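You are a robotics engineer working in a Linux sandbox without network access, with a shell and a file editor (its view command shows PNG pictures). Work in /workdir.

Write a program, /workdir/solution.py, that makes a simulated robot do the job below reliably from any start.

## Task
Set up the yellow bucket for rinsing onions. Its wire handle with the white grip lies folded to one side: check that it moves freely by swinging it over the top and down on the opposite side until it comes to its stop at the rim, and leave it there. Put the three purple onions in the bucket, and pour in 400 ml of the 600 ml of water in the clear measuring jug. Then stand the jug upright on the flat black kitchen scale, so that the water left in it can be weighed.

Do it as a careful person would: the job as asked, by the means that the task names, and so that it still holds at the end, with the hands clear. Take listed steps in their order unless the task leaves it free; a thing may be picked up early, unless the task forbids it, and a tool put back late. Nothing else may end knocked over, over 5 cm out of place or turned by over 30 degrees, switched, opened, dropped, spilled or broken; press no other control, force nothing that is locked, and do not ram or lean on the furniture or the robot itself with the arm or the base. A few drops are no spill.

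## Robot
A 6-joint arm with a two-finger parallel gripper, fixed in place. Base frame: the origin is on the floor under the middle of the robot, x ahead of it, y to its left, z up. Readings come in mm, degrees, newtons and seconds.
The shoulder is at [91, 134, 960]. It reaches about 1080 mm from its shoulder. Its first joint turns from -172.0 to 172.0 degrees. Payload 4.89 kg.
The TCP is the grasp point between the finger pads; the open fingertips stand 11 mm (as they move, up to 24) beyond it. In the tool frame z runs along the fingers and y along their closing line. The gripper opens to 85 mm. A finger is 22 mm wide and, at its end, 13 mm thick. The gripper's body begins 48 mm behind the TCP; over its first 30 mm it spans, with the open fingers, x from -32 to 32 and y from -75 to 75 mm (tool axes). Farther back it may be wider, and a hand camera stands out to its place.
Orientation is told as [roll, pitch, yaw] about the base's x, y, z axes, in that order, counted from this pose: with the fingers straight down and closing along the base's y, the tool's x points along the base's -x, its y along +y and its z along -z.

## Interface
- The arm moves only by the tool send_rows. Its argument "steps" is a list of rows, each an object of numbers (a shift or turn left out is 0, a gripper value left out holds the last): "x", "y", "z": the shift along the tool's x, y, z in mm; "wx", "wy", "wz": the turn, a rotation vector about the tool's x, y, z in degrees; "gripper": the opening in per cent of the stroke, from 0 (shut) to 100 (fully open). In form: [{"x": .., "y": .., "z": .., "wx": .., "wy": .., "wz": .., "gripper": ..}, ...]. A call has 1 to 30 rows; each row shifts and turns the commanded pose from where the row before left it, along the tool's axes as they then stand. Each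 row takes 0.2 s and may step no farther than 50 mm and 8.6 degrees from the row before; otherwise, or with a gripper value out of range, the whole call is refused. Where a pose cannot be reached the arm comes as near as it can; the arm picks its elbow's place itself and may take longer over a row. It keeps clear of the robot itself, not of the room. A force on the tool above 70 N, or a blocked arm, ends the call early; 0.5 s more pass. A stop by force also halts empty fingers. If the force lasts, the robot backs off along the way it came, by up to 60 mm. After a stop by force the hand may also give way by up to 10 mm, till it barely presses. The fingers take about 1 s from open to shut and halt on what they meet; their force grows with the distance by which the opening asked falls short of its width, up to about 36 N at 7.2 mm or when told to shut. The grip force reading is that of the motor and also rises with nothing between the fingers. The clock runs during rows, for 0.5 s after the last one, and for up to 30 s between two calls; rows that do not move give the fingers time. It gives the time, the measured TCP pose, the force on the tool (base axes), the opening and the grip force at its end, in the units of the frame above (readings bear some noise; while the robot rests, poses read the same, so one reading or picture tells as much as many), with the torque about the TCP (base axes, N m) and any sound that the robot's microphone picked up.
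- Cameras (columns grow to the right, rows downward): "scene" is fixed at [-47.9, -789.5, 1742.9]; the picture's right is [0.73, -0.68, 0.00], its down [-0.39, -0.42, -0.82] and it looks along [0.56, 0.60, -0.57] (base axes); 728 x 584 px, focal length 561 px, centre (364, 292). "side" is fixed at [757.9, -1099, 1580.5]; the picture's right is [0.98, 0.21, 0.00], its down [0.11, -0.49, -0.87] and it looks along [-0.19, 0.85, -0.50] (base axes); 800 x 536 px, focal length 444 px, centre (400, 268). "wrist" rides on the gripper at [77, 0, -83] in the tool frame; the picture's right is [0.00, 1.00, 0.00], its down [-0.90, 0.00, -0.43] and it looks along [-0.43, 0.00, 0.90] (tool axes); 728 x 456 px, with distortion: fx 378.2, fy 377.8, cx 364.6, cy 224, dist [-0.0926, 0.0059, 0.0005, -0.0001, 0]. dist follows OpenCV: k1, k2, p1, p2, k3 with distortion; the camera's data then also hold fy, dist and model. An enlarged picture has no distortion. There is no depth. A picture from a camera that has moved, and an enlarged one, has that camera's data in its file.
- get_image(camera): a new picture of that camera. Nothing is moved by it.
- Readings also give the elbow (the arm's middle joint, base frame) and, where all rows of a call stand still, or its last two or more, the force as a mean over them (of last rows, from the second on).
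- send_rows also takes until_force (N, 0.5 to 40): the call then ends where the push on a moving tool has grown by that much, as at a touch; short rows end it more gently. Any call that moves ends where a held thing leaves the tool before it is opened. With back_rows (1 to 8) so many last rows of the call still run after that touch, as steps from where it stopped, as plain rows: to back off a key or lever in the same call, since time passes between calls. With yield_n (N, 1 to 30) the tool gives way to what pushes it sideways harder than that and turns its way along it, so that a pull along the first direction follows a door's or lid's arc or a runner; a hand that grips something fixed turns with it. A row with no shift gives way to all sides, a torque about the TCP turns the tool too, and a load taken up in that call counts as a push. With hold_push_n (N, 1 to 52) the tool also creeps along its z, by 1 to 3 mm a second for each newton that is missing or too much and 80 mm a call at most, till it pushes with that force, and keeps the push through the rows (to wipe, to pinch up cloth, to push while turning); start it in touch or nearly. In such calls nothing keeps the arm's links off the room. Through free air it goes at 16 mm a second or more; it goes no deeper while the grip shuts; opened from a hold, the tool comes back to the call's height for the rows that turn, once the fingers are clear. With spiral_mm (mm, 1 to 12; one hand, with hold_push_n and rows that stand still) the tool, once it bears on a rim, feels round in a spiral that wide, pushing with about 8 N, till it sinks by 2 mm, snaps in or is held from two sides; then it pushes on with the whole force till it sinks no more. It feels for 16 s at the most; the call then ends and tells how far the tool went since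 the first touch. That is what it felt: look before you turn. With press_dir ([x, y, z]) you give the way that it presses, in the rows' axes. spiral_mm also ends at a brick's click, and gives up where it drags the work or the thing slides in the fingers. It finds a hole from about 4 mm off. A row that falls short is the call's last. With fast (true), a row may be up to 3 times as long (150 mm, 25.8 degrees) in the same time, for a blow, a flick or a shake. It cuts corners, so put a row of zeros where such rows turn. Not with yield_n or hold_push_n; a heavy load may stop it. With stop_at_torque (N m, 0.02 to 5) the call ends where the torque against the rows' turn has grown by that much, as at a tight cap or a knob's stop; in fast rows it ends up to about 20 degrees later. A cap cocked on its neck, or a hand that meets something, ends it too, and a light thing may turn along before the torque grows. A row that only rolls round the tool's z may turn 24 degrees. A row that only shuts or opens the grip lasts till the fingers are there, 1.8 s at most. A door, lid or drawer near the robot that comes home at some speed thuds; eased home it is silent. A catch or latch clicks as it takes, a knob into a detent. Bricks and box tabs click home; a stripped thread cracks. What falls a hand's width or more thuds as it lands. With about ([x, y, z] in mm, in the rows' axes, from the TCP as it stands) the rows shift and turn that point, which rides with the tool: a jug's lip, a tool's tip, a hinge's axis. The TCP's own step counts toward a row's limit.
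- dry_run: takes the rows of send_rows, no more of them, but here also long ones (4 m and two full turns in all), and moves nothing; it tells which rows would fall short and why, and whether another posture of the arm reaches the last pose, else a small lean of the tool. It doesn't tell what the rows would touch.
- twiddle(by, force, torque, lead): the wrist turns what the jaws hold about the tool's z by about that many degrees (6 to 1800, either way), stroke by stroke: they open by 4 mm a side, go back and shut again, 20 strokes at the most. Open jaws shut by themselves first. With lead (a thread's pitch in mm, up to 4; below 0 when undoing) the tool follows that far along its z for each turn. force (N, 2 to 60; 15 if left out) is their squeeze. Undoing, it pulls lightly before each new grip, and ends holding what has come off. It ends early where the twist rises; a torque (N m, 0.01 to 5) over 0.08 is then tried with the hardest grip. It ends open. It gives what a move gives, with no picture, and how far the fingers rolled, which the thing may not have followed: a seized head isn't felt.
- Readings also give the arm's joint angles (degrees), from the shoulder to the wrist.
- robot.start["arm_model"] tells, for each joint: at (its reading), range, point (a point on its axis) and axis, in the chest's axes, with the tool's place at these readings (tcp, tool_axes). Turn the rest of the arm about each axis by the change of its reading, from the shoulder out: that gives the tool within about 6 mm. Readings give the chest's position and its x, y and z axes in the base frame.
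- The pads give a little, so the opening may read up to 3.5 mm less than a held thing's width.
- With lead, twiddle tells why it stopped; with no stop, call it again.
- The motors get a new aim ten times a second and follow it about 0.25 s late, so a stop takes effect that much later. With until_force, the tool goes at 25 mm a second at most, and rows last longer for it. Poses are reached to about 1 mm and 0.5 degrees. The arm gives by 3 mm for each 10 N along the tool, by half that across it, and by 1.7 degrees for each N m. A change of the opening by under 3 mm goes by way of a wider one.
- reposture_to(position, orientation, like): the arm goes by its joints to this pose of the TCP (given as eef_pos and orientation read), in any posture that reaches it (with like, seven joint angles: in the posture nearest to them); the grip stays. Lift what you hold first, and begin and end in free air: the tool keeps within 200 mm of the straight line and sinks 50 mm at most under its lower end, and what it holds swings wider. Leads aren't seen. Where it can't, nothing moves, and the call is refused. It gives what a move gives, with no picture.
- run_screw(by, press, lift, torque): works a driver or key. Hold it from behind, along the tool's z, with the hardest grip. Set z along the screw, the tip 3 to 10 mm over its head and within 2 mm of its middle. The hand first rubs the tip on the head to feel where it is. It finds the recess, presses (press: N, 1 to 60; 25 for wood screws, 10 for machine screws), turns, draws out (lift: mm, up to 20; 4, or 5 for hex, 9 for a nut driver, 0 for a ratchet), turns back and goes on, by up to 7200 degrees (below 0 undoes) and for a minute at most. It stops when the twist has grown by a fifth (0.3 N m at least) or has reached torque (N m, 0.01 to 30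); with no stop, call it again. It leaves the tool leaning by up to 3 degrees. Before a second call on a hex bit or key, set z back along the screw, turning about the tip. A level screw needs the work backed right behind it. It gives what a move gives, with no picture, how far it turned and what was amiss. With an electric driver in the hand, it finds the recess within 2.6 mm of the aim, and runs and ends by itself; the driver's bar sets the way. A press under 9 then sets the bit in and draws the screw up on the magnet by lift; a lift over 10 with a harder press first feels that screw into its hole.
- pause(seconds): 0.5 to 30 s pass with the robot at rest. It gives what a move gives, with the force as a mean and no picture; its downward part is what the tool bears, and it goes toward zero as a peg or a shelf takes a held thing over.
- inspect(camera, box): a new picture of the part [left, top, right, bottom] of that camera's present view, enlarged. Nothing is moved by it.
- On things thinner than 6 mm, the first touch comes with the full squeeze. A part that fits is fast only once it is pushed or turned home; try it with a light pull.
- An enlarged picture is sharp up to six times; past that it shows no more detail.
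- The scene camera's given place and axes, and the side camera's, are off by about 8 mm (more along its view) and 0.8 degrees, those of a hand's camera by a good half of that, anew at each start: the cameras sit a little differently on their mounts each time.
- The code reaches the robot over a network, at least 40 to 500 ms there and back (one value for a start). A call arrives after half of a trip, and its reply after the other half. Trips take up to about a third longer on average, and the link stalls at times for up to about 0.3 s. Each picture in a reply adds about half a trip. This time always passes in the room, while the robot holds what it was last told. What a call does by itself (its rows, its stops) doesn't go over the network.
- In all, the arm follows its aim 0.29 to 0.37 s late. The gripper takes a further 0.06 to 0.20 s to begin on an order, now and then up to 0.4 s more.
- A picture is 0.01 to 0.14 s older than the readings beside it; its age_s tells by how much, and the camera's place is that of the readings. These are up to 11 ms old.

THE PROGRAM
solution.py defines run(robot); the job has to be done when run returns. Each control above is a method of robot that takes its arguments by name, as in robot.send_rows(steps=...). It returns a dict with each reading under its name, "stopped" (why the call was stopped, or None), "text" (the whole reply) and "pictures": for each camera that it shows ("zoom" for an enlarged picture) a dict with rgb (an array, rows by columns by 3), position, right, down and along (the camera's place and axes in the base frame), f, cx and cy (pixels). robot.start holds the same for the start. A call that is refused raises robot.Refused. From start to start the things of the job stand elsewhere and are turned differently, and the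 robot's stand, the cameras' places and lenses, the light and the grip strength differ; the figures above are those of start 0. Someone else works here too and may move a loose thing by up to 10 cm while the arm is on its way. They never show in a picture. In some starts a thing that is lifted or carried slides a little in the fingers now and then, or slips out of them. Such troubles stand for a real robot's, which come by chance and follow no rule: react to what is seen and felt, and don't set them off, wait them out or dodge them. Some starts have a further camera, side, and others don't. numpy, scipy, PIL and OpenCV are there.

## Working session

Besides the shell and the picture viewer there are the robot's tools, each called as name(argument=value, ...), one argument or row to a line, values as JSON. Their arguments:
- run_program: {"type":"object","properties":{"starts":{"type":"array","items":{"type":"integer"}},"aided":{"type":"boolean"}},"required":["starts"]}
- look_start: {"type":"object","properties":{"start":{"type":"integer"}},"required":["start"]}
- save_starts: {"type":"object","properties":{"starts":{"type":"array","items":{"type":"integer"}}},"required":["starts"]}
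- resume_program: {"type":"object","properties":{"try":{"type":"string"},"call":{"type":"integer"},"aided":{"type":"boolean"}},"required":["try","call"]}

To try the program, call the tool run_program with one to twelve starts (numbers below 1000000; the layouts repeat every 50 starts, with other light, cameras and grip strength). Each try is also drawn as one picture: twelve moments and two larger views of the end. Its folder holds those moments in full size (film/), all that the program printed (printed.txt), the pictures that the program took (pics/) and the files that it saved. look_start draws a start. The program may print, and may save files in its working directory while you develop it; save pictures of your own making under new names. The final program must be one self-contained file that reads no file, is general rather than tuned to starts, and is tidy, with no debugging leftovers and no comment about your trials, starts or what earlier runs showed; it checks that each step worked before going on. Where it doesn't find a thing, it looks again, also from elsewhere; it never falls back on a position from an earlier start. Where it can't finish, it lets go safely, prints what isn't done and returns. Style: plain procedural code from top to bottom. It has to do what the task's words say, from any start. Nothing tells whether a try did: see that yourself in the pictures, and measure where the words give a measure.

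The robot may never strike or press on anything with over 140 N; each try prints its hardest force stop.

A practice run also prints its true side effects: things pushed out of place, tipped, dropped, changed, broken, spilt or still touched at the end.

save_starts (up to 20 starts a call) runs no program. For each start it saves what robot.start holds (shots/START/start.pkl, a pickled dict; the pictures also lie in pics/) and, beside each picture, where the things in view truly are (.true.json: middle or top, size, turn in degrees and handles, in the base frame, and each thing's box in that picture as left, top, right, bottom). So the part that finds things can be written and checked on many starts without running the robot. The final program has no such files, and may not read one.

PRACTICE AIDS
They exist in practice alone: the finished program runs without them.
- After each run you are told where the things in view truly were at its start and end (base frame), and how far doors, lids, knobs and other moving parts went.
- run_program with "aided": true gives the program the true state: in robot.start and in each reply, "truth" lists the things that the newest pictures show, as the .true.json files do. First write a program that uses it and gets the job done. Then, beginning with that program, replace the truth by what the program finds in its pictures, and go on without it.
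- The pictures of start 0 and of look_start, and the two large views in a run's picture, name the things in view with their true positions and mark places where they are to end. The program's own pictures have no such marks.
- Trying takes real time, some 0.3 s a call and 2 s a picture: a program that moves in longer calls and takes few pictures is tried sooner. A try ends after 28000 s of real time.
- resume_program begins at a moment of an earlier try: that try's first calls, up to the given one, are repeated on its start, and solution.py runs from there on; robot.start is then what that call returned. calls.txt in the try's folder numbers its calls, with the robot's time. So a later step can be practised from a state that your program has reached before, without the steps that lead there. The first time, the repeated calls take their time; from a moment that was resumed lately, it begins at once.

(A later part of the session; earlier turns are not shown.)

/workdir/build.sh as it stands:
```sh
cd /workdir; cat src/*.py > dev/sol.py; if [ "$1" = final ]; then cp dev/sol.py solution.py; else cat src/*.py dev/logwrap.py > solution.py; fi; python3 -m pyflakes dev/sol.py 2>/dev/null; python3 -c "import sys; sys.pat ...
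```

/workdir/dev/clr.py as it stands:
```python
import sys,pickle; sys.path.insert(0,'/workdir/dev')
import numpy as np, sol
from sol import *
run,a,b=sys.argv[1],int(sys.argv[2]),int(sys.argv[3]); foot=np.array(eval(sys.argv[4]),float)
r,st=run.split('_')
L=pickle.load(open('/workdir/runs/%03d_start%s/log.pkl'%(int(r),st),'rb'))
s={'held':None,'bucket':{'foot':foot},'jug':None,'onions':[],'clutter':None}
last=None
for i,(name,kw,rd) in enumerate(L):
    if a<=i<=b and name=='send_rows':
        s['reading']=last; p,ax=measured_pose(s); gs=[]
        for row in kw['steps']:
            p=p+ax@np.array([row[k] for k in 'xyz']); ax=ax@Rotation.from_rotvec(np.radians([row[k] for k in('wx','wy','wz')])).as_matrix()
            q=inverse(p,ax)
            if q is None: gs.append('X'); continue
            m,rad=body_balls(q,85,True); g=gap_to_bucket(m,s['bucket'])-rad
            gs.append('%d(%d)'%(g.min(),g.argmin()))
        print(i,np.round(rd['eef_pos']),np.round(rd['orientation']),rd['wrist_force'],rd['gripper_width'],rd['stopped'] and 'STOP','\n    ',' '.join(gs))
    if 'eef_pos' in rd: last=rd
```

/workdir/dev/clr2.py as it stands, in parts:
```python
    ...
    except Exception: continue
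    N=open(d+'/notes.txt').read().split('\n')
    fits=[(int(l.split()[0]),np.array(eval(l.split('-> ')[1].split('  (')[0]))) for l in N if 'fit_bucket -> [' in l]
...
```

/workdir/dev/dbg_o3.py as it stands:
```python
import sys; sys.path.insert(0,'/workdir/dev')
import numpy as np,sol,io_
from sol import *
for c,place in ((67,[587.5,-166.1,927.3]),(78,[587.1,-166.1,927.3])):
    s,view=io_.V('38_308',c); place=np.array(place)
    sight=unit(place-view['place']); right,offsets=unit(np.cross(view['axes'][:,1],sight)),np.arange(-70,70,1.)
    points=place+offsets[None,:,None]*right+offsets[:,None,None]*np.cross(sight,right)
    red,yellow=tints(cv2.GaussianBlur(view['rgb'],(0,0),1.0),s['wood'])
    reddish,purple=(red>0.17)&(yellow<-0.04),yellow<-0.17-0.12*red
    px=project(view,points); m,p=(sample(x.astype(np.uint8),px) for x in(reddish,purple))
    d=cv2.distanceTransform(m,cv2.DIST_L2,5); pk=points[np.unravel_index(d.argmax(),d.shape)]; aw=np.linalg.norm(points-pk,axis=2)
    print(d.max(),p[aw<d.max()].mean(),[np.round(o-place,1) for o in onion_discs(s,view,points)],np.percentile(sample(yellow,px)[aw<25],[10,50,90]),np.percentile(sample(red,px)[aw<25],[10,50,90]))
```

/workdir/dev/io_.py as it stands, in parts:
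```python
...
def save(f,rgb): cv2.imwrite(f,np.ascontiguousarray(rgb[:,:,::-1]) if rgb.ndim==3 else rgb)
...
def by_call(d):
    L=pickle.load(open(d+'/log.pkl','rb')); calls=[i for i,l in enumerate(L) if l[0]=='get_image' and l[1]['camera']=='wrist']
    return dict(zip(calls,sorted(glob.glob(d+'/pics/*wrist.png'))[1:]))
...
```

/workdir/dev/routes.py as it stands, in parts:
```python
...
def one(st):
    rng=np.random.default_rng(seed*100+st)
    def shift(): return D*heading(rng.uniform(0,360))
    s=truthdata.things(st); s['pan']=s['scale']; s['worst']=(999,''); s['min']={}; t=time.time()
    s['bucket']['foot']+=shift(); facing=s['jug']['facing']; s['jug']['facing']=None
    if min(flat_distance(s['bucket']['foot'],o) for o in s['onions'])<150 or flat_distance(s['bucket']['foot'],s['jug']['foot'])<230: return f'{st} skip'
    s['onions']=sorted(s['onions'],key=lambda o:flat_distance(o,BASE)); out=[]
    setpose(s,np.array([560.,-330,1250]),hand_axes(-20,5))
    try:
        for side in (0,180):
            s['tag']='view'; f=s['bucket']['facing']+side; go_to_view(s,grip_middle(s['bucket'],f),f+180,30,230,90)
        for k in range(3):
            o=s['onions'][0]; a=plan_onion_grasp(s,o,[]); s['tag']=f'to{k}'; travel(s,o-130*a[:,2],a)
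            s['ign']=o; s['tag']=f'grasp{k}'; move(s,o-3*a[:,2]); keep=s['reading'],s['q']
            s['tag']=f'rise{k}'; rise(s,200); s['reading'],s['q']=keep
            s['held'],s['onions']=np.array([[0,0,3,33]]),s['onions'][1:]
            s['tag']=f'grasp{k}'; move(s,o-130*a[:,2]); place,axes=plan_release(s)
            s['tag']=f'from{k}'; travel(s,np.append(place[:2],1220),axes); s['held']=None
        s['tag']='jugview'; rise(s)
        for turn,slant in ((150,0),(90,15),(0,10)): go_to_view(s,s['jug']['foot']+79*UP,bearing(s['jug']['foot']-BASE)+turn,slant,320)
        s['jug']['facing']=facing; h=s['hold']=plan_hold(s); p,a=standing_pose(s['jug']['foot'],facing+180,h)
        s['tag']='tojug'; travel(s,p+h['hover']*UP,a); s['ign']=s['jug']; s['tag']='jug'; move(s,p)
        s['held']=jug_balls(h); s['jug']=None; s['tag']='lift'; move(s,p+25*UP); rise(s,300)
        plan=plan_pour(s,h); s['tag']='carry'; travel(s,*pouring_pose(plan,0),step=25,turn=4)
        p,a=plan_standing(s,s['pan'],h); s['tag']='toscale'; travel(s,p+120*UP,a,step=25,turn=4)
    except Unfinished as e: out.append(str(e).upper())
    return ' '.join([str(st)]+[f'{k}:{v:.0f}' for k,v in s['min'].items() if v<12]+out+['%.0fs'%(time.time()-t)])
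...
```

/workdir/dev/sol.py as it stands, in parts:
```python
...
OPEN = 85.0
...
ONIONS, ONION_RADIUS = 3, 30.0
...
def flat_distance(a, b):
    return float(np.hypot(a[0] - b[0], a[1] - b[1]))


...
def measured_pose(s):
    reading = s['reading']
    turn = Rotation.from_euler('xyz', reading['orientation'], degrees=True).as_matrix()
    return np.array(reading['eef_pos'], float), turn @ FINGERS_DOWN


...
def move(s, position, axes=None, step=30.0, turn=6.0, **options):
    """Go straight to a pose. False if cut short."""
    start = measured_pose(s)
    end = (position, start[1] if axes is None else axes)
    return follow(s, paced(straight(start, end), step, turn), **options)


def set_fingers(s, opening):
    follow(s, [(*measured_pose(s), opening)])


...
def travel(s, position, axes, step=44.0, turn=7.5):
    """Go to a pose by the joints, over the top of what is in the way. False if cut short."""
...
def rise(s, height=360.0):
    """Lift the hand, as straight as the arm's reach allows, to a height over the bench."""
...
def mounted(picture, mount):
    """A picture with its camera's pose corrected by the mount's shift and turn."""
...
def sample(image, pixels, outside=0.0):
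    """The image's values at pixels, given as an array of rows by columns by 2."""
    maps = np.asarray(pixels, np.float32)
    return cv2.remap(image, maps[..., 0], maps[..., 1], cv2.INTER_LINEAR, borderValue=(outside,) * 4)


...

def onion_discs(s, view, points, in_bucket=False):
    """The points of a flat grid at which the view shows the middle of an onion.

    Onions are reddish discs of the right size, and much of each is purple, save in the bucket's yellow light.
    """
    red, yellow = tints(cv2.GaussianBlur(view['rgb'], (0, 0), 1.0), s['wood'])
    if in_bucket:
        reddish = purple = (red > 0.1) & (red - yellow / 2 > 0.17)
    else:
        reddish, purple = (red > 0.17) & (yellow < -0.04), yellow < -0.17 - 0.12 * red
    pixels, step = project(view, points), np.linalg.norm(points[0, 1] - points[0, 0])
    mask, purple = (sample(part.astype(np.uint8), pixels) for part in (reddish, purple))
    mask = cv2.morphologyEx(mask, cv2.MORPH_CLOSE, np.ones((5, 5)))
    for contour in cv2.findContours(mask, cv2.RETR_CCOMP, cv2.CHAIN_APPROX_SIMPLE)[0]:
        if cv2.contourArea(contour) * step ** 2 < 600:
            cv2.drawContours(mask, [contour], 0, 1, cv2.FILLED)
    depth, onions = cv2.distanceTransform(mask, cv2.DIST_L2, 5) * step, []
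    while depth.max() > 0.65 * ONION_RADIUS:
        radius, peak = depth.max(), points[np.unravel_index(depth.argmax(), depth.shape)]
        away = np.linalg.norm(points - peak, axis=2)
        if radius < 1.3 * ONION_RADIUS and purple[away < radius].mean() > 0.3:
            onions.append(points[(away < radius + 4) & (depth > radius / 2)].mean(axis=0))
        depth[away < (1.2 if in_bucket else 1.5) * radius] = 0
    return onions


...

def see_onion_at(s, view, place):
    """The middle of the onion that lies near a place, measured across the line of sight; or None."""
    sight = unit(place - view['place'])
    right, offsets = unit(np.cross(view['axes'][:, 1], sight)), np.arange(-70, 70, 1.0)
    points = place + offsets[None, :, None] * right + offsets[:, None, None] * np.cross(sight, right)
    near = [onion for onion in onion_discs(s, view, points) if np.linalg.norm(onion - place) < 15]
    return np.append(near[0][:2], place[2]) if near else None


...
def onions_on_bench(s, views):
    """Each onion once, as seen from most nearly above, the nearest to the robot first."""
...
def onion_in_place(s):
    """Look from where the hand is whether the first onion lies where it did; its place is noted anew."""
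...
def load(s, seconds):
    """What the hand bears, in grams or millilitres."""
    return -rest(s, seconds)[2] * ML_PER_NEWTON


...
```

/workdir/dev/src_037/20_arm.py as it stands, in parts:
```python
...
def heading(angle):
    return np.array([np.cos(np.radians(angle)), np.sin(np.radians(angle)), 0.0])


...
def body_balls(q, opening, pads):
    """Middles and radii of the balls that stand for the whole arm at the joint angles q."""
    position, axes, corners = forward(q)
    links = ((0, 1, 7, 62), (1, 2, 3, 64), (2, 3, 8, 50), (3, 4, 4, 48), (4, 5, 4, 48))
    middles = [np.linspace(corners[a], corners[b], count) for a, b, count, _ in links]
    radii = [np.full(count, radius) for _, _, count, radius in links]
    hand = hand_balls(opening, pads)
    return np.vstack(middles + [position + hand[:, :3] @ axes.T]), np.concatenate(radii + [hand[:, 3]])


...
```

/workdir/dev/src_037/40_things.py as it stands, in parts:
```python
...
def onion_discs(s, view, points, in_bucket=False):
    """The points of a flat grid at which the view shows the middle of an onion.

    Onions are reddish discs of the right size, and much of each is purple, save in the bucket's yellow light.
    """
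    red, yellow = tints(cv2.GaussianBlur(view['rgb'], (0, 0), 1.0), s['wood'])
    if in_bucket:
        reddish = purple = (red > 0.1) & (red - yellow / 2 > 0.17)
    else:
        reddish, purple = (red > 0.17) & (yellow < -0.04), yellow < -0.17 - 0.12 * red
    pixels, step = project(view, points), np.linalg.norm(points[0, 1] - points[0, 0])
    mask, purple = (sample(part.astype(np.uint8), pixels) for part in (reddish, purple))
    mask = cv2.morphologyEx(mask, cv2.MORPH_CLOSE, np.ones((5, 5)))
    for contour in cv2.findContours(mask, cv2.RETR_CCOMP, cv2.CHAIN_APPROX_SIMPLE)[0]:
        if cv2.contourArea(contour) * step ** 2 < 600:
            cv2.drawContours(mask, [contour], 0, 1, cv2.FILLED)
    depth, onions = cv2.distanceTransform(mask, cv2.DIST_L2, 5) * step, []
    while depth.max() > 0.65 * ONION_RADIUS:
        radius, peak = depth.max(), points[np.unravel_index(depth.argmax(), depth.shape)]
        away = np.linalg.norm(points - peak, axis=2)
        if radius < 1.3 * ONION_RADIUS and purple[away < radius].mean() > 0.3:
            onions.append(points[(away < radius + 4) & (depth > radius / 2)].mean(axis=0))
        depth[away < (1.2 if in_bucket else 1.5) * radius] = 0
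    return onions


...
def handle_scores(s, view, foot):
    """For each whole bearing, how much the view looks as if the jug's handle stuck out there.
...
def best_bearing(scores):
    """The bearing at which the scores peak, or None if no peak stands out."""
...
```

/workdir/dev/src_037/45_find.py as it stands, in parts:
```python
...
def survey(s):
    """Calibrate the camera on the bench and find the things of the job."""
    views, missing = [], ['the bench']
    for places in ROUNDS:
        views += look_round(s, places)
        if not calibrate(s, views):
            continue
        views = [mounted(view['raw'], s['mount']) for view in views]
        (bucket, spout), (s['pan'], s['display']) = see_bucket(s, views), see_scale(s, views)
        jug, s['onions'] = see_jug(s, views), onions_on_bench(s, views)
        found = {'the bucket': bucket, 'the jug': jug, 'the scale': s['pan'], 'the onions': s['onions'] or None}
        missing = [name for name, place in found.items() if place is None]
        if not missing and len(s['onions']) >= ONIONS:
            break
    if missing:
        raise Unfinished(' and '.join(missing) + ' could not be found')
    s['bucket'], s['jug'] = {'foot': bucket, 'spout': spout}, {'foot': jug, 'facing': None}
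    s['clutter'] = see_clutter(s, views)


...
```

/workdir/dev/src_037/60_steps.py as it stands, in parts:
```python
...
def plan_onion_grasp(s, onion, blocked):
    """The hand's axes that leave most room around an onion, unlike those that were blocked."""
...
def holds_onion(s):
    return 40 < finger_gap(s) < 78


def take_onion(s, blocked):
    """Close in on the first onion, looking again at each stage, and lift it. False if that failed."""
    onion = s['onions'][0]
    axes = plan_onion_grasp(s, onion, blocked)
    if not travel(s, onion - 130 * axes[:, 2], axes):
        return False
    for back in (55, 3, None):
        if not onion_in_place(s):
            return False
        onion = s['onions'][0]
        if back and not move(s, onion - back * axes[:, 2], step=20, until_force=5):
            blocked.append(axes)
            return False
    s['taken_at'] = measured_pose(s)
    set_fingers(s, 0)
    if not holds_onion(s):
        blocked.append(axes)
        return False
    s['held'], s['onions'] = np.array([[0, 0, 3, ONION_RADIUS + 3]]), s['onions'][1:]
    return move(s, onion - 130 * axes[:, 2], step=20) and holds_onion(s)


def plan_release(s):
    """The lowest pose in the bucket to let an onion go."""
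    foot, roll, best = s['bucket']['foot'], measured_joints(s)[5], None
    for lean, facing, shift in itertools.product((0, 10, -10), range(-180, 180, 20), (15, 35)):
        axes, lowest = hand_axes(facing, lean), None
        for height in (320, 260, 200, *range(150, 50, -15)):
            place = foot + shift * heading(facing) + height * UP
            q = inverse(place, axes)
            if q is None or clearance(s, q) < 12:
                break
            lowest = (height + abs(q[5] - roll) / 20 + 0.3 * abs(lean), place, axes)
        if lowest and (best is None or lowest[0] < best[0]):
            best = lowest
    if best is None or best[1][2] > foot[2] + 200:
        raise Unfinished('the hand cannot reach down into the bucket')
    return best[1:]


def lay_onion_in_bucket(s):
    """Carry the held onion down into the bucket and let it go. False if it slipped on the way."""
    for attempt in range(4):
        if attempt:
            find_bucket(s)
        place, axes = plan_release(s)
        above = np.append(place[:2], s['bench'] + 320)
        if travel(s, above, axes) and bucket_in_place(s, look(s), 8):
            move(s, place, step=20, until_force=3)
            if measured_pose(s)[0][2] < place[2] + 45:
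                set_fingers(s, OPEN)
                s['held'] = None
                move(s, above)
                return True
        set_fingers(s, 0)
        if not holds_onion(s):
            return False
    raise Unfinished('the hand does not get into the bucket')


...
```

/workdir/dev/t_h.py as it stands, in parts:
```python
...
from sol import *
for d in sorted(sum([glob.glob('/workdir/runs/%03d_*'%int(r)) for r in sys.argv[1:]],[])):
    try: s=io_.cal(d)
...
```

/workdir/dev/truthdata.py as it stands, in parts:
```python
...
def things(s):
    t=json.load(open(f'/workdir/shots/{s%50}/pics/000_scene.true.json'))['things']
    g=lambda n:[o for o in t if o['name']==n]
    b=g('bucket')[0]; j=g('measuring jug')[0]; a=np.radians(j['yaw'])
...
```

```bash
cd /workdir && cat > dev/t_on2.py <<'EOF'
import sys,glob,re,pickle; sys.path.insert(0,'/workdir/dev')
import numpy as np,sol,io_,truthdata,inspect
from sol import *
src=inspect.getsource(sol.onion_discs)
old=sol.onion_discs
def variant(t):
    ns=dict(vars(sol)); exec(src.replace("reddish, purple = (red > 0.17) & (yellow < -0.04), yellow < -0.17 - 0.12 * red",
      f"purple = yellow < -0.17 - 0.12 * red; reddish = (red > 0.17) & (yellow < -0.04) | (red > {t}) & purple"),ns); return ns['onion_discs']
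V={'old':old,'.1':variant(.1),'.06':variant(.06)}
E={k:[] for k in V}; miss={k:0 for k in V}; fp={k:0 for k in V}; fn={k:0 for k in V}
for d in sorted(sum([glob.glob('/workdir/runs/%03d_*'%int(r)) for r in sys.argv[1:]],[])):
    try: s=io_.cal(d)
    except Exception: continue
    s['bucket']=None
    B=io_.by_call(d); T=truthdata.things(int(d.split('start')[1]))['onions']
    views=[mounted(io_.load(B[k]),s['mount']) for k in sorted(B)[:5]]
    for k,f in V.items():
        sol.onion_discs=f; O=onions_on_bench(s,views)
        a=sum(min(flat_distance(o,t) for t in T)>12 for o in O); b=sum(min([flat_distance(o,t) for o in O]+[99])>12 for t in T); fp[k]+=a; fn[k]+=b
        if a or b: print(d[-12:],k,a,b)
    for l in open(d+'/notes.txt'):
        if 'see_onion_at' in l:
            c=int(l.split()[0]); view=mounted(io_.load(B[c]),s['mount']); t=min(T,key=lambda o:np.linalg.norm(np.cross(view['axes'][:,2],o-view['place']))+0.2*np.linalg.norm(o-view['place']))
            for k,f in V.items():
                sol.onion_discs=f; o=see_onion_at(s,view,np.append(t[:2],s['bench']+30))
                if o is None: miss[k]+=1; print(d[-12:],c,k,'miss')
                else: E[k].append(flat_distance(o,t))
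for k in V: print(k,'miss',miss[k],'fp',fp[k],'fn',fn[k],len(E[k]),np.percentile(E[k],[50,90,100]).round(1))
EOF
python3 dev/t_on2.py 33 37 38
```

```text
037_start238 68 old miss
038_start308 67 old miss
038_start308 67 .1 miss
038_start308 67 .06 miss
038_start308 78 old miss
038_start308 78 .1 miss
038_start308 78 .06 miss
old miss 3 fp 0 fn 0 282 [2.6 3.7 5.6]
.1 miss 2 fp 0 fn 0 283 [2.6 3.6 5.2]
.06 miss 2 fp 0 fn 0 283 [2.6 3.6 5.2]
```

```bash
cd /workdir && cat >> dev/dbg_o3.py <<'EOF'
import cv2
R=sample(red,px);Y=sample(yellow,px)
im=np.hstack([sample(view['rgb'],px),np.dstack([m*255]*3),np.dstack([p*255]*3),np.dstack([np.clip(128+R*400,0,255)]*3).astype(np.uint8),np.dstack([np.clip(128-Y*300,0,255)]*3).astype(np.uint8)])
io_.save('/workdir/m.png',cv2.resize(im,None,fx=2.6,fy=2.6))
EOF
python3 dev/dbg_o3.py
```

```text
18.575197 0.9907834101382489 [] [-0.30807978 -0.26326531 -0.10478894] [0.07697599 0.30293244 0.37118942]
18.575197 0.9898617511520738 [array([-1.2, -0.6, -3.3])] [-0.3085018  -0.26194906 -0.10417679] [0.08030977 0.30355155 0.37197757]
```

View /workdir/m.png

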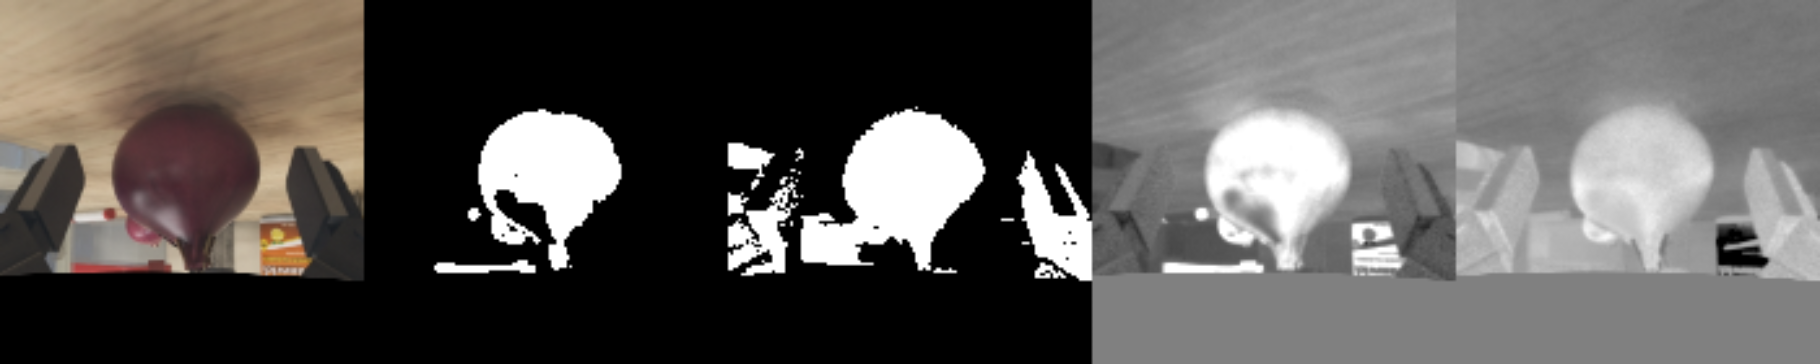

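```bash
cd /workdir && python3 - <<'EOF'
t=open('dev/t_on2.py').read()
t=t.replace('''(red > {t}) & purple"),ns)''','''(red > {t}) & purple").replace("np.ones((5, 5))",f"np.ones((2*int({k}/step/2)+1,)*2) if not in_bucket else np.ones((5,5))"),ns)''').replace("def variant(t):","def variant(t,k):")
t=t.replace("V={'old':old,'.1':variant(.1),'.06':variant(.06)}","V={'old':old,'9,9':variant(9,9),'.1,9':variant(.1,9),'.1,13':variant(.1,13),'9,13':variant(9,13)}")
open('dev/t_on2.py','w').write(t)
EOF
python3 dev/t_on2.py 33 37 38
```

```text
037_start238 68 old miss
038_start308 67 old miss
038_start308 67 9,9 miss
038_start308 67 .1,9 miss
038_start308 67 .1,13 miss
038_start308 67 9,13 miss
038_start308 78 old miss
038_start308 78 9,9 miss
038_start308 78 .1,9 miss
038_start308 78 .1,13 miss
038_start308 78 9,13 miss
old miss 3 fp 0 fn 0 282 [2.6 3.7 5.6]
9,9 miss 2 fp 0 fn 0 283 [2.5 3.6 4.8]
.1,9 miss 2 fp 0 fn 0 283 [2.5 3.5 4.3]
.1,13 miss 2 fp 0 fn 0 283 [2.5 3.5 4.2]
9,13 miss 2 fp 0 fn 0 283 [2.5 3.5 4.2]
```

```bash
cd /workdir && python3 - <<'EOF'
import re
def sub(f,a,b):
    t=open(f).read(); assert t.count(a)==1,(f,a,t.count(a)); open(f,'w').write(t.replace(a,b))
sub('src/40_things.py',"    mask = cv2.morphologyEx(mask, cv2.MORPH_CLOSE, np.ones((5, 5)))\n    for contour",
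    "    mask = cv2.morphologyEx(mask, cv2.MORPH_CLOSE, np.ones((5, 5) if in_bucket else (9, 9)))\n    for contour")
sub('src/45_find.py',"""    s['bucket'], s['jug'] = {'foot': bucket, 'spout': spout}, {'foot': jug, 'facing': None}
""","""    facing = best_bearing(np.mean([handle_scores(s, view, jug) for view in views], axis=0))
    s['bucket'], s['jug'] = {'foot': bucket, 'spout': spout}, {'foot': jug, 'facing': facing}
""")
sub('src/20_arm.py',"""    links = ((0, 1, 7, 62), (1, 2, 3, 64), (2, 3, 8, 50), (3, 4, 4, 48), (4, 5, 4, 48))
""","""    corners = np.vstack([corners, corners[1] + 40 * heading(q[0] + 90)])
    links = ((0, 1, 7, 62), (6, 2, 5, 66), (2, 3, 8, 50), (3, 4, 4, 48), (4, 5, 4, 48))
""")
EOF
sh build.sh; python3 dev/dbg_o3.py; sed -i 's/^V=.*/V={"old":old}/' dev/t_on2.py; python3 dev/t_on2.py 33 37 38;  python3 dev/clr.py 38_321 79 82 "(583,172,900)"
```

```text
18.575197 0.9907834101382489 [array([-1.4, -1.4, -1.9])] [-0.30807978 -0.26326531 -0.10478894] [0.07697599 0.30293244 0.37118942]
18.575197 0.9898617511520738 [array([-1.2, -1.1, -1.8])] [-0.3085018  -0.26194906 -0.10417679] [0.08030977 0.30355155 0.37197757]
038_start308 67 old miss
038_start308 78 old miss
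old miss 2 fp 0 fn 0 283 [2.5 3.6 4.8]
79 [ 930. -103.  984.] [   0.   12. -165.] [-0.7, -0.2, -0.3] 85.1 None 
     33(7) 29(7) 24(7) 17(7) 13(7) 10(7)
82 [ 941. -100.  933.] [   0.   12. -165.] [-0.1, 0.0, 0.3] 85.1 None 
     7(7) 3(7) -3(7) -8(7) -11(7)
```

```bash
cd /workdir && sed -i "s/; s\['jug'\]\['facing'\]=None$//; s/Pool(4)/Pool(2)/; s/s\['tag'\]='jugview'; rise(s)/s['tag']='jugview'; s['jug']['facing']=None; rise(s)/" dev/routes.py && export OMP_NUM_THREADS=1 OPENBLAS_NUM_THREADS=1 && time python3 dev/routes.py 0 0
```

```text
6 rise1:2 14s
8 grasp1:9 rise1:11 15s
48 grasp2:10 13s
real	5m25.269s
user	10m18.542s
sys	0m0.309s
```

```bash
cd /workdir && python3 - <<'EOF'
def sub(f,a,b):
    t=open(f).read(); assert t.count(a)==1,(f,a,t.count(a)); open(f,'w').write(t.replace(a,b))
sub('src/60_steps.py',"""            set_fingers(s, OPEN)
            rise(s, 200)
""","""            set_fingers(s, OPEN)
            position, axes = measured_pose(s)
            if position[2] < s['bench'] + 120:
                move(s, position - (130 - (position[2] - s['bench'] - ONION_RADIUS) / -axes[2, 2]) * axes[:, 2], step=20)
""")
EOF
sh build.sh; sed -i "s/s\['tag'\]=f'rise{k}'; rise(s,200); //" dev/routes.py;  export OMP_NUM_THREADS=1 OPENBLAS_NUM_THREADS=1 && time python3 dev/routes.py 85 1
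```

```text
0 grasp0:9 14s
8 to1:11 grasp1:4 24s
21 grasp2:-13 16s
48 to2:9 grasp2:-27 from2:11 19s
real	7m0.666s
user	13m27.397s
sys	0m0.282s
```

```bash
cd /workdir && python3 - <<'EOF'
def sub(f,a,b):
    t=open(f).read(); assert t.count(a)==1,(f,a,t.count(a)); open(f,'w').write(t.replace(a,b))
sub('src/60_steps.py',"""            set_fingers(s, OPEN)
            position, axes = measured_pose(s)
            if position[2] < s['bench'] + 120:
                move(s, position - (130 - (position[2] - s['bench'] - ONION_RADIUS) / -axes[2, 2]) * axes[:, 2], step=20)
""","""            set_fingers(s, OPEN)
""")
t=open('src/60_steps.py').read()
a=t.index('def take_onion'); b=t.index('def plan_release')
t=t[:a]+'''def grip_onion(s, axes, blocked):
    """Close in on the first onion, looking again at each stage, and shut the fingers. False if that failed."""
    for back in (55, 3, None):
        if not onion_in_place(s):
            return False
        if back and not move(s, s['onions'][0] - back * axes[:, 2], step=20, until_force=5):
            blocked.append(axes)
            return False
    set_fingers(s, 0)
    if not holds_onion(s):
        blocked.append(axes)
    return holds_onion(s)


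def take_onion(s, blocked):
    """Take the first onion; with or without it, the hand comes out the way it went in. False if without."""
    axes = plan_onion_grasp(s, s['onions'][0], blocked)
    hover = s['onions'][0] - 130 * axes[:, 2]
    if not travel(s, hover, axes):
        return False
    if grip_onion(s, axes, blocked):
        s['taken_at'], s['onions'] = measured_pose(s), s['onions'][1:]
        s['held'] = np.array([[0, 0, 3, ONION_RADIUS + 3]])
    else:
        set_fingers(s, OPEN)
    return move(s, hover, step=20) and holds_onion(s)


'''+t[b:]
open('src/60_steps.py','w').write(t)
EOF
sh build.sh; sed -n 25,52p src/60_steps.py
```

```text
def grip_onion(s, axes, blocked):
    """Close in on the first onion, looking again at each stage, and shut the fingers. False if that failed."""
    for back in (55, 3, None):
        if not onion_in_place(s):
            return False
        if back and not move(s, s['onions'][0] - back * axes[:, 2], step=20, until_force=5):
            blocked.append(axes)
            return False
    set_fingers(s, 0)
    if not holds_onion(s):
        blocked.append(axes)
    return holds_onion(s)


def take_onion(s, blocked):
    """Take the first onion; with or without it, the hand comes out the way it went in. False if without."""
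    axes = plan_onion_grasp(s, s['onions'][0], blocked)
    hover = s['onions'][0] - 130 * axes[:, 2]
    if not travel(s, hover, axes):
        return False
    if grip_onion(s, axes, blocked):
        s['taken_at'], s['onions'] = measured_pose(s), s['onions'][1:]
        s['held'] = np.array([[0, 0, 3, ONION_RADIUS + 3]])
    else:
        set_fingers(s, OPEN)
    return move(s, hover, step=20) and holds_onion(s)
```

```bash
cd /workdir && cat runs/*/notes.txt | grep STOP | sed 's/.*STOP //; s/ at \[.*//; s/row [0-9]*/row N/' | cut -c1-150 | sort | uniq -c; grep -H "STOP" runs/*/notes.txt | grep -v "changed by as much" | cut -c1-260
```

```text
    164 stopped in row N: the force on the tool changed by as much as was asked; the commanded pose now lies on the row's line, as far along as the tool got
      2 stopped in row N: the force on the tool passed its limit at 70 N (the readings are from after the stop); the commanded pose is now the measured one
      1 stopped in row N: the force on the tool passed its limit at 93 N (the readings are from after the stop); the commanded pose is now the measured one
      1 stopped in row N: the force on the tool passed its limit at 94 N (the readings are from after the stop); the commanded pose is now the measured one
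      1 stopped in row N: the force on the tool passed its limit at 95 N (the readings are from after the stop); the commanded pose is now the measured one
      1 stopped in row N: the force on the tool passed its limit at 96 N (the readings are from after the stop); the commanded pose is now the measured one
      1 stopped in row N: the force on the tool passed its limit at 97 N (the readings are from after the stop); the commanded pose is now the measured one
      1 stopped in row N: the force on the tool passed its limit at 98 N (the readings are from after the stop); the commanded pose is now the measured one
      1 stopped in row N: the force on the tool passed its limit at 99 N (the readings are from after the stop); the commanded pose is now the measured one
      2 stopped in row N: the held thing left the tool; the commanded pose is now the measured one
runs/028_start60/notes.txt: 135 STOP stopped in row 10: the held thing left the tool; the commanded pose is now the measured one at [507.7, -237.0, 1158.7] gap 0.0
runs/028_start62/notes.txt: 168 STOP stopped in row 16: the force on the tool passed its limit at 70 N (the readings are from after the stop); the commanded pose is now the measured one at [667.0, 193.7, 1121.3] gap 85.0
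runs/028_start62/notes.txt: 170 STOP stopped in row 5: the force on the tool passed its limit at 93 N (the readings are from after the stop); the commanded pose is now the measured one at [672.5, 244.2, 1115.8] gap 85.1
runs/028_start62/notes.txt: 172 STOP stopped in row 4: the force on the tool passed its limit at 70 N (the readings are from after the stop); the commanded pose is now the measured one at [672.6, 246.9, 1116.1] gap 85.1
runs/028_start62/notes.txt: 174 STOP stopped in row 4: the force on the tool passed its limit at 97 N (the readings are from after the stop); the commanded pose is now the measured one at [673.7, 249.6, 1115.9] gap 85.1
runs/028_start62/notes.txt: 176 STOP stopped in row 4: the force on the tool passed its limit at 98 N (the readings are from after the stop); the commanded pose is now the measured one at [673.2, 250.4, 1115.7] gap 85.1
runs/028_start62/notes.txt: 178 STOP stopped in row 4: the force on the tool passed its limit at 96 N (the readings are from after the stop); the commanded pose is now the measured one at [673.0, 250.7, 1115.4] gap 85.1
runs/028_start62/notes.txt: 180 STOP stopped in row 4: the force on the tool passed its limit at 99 N (the readings are from after the stop); the commanded pose is now the measured one at [672.8, 251.9, 1115.6] gap 85.1
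runs/028_start62/notes.txt: 182 STOP stopped in row 4: the force on the tool passed its limit at 95 N (the readings are from after the stop); the commanded pose is now the measured one at [673.5, 251.6, 1115.4] gap 85.1
runs/028_start62/notes.txt: 184 STOP stopped in row 4: the force on the tool passed its limit at 94 N (the readings are from after the stop); the commanded pose is now the measured one at [672.8, 252.0, 1115.0] gap 85.1
runs/038_start307/notes.txt: 114 STOP stopped in row 9: the held thing left the tool; the commanded pose is now the measured one at [627.5, -204.0, 1151.4] gap 0.1
```

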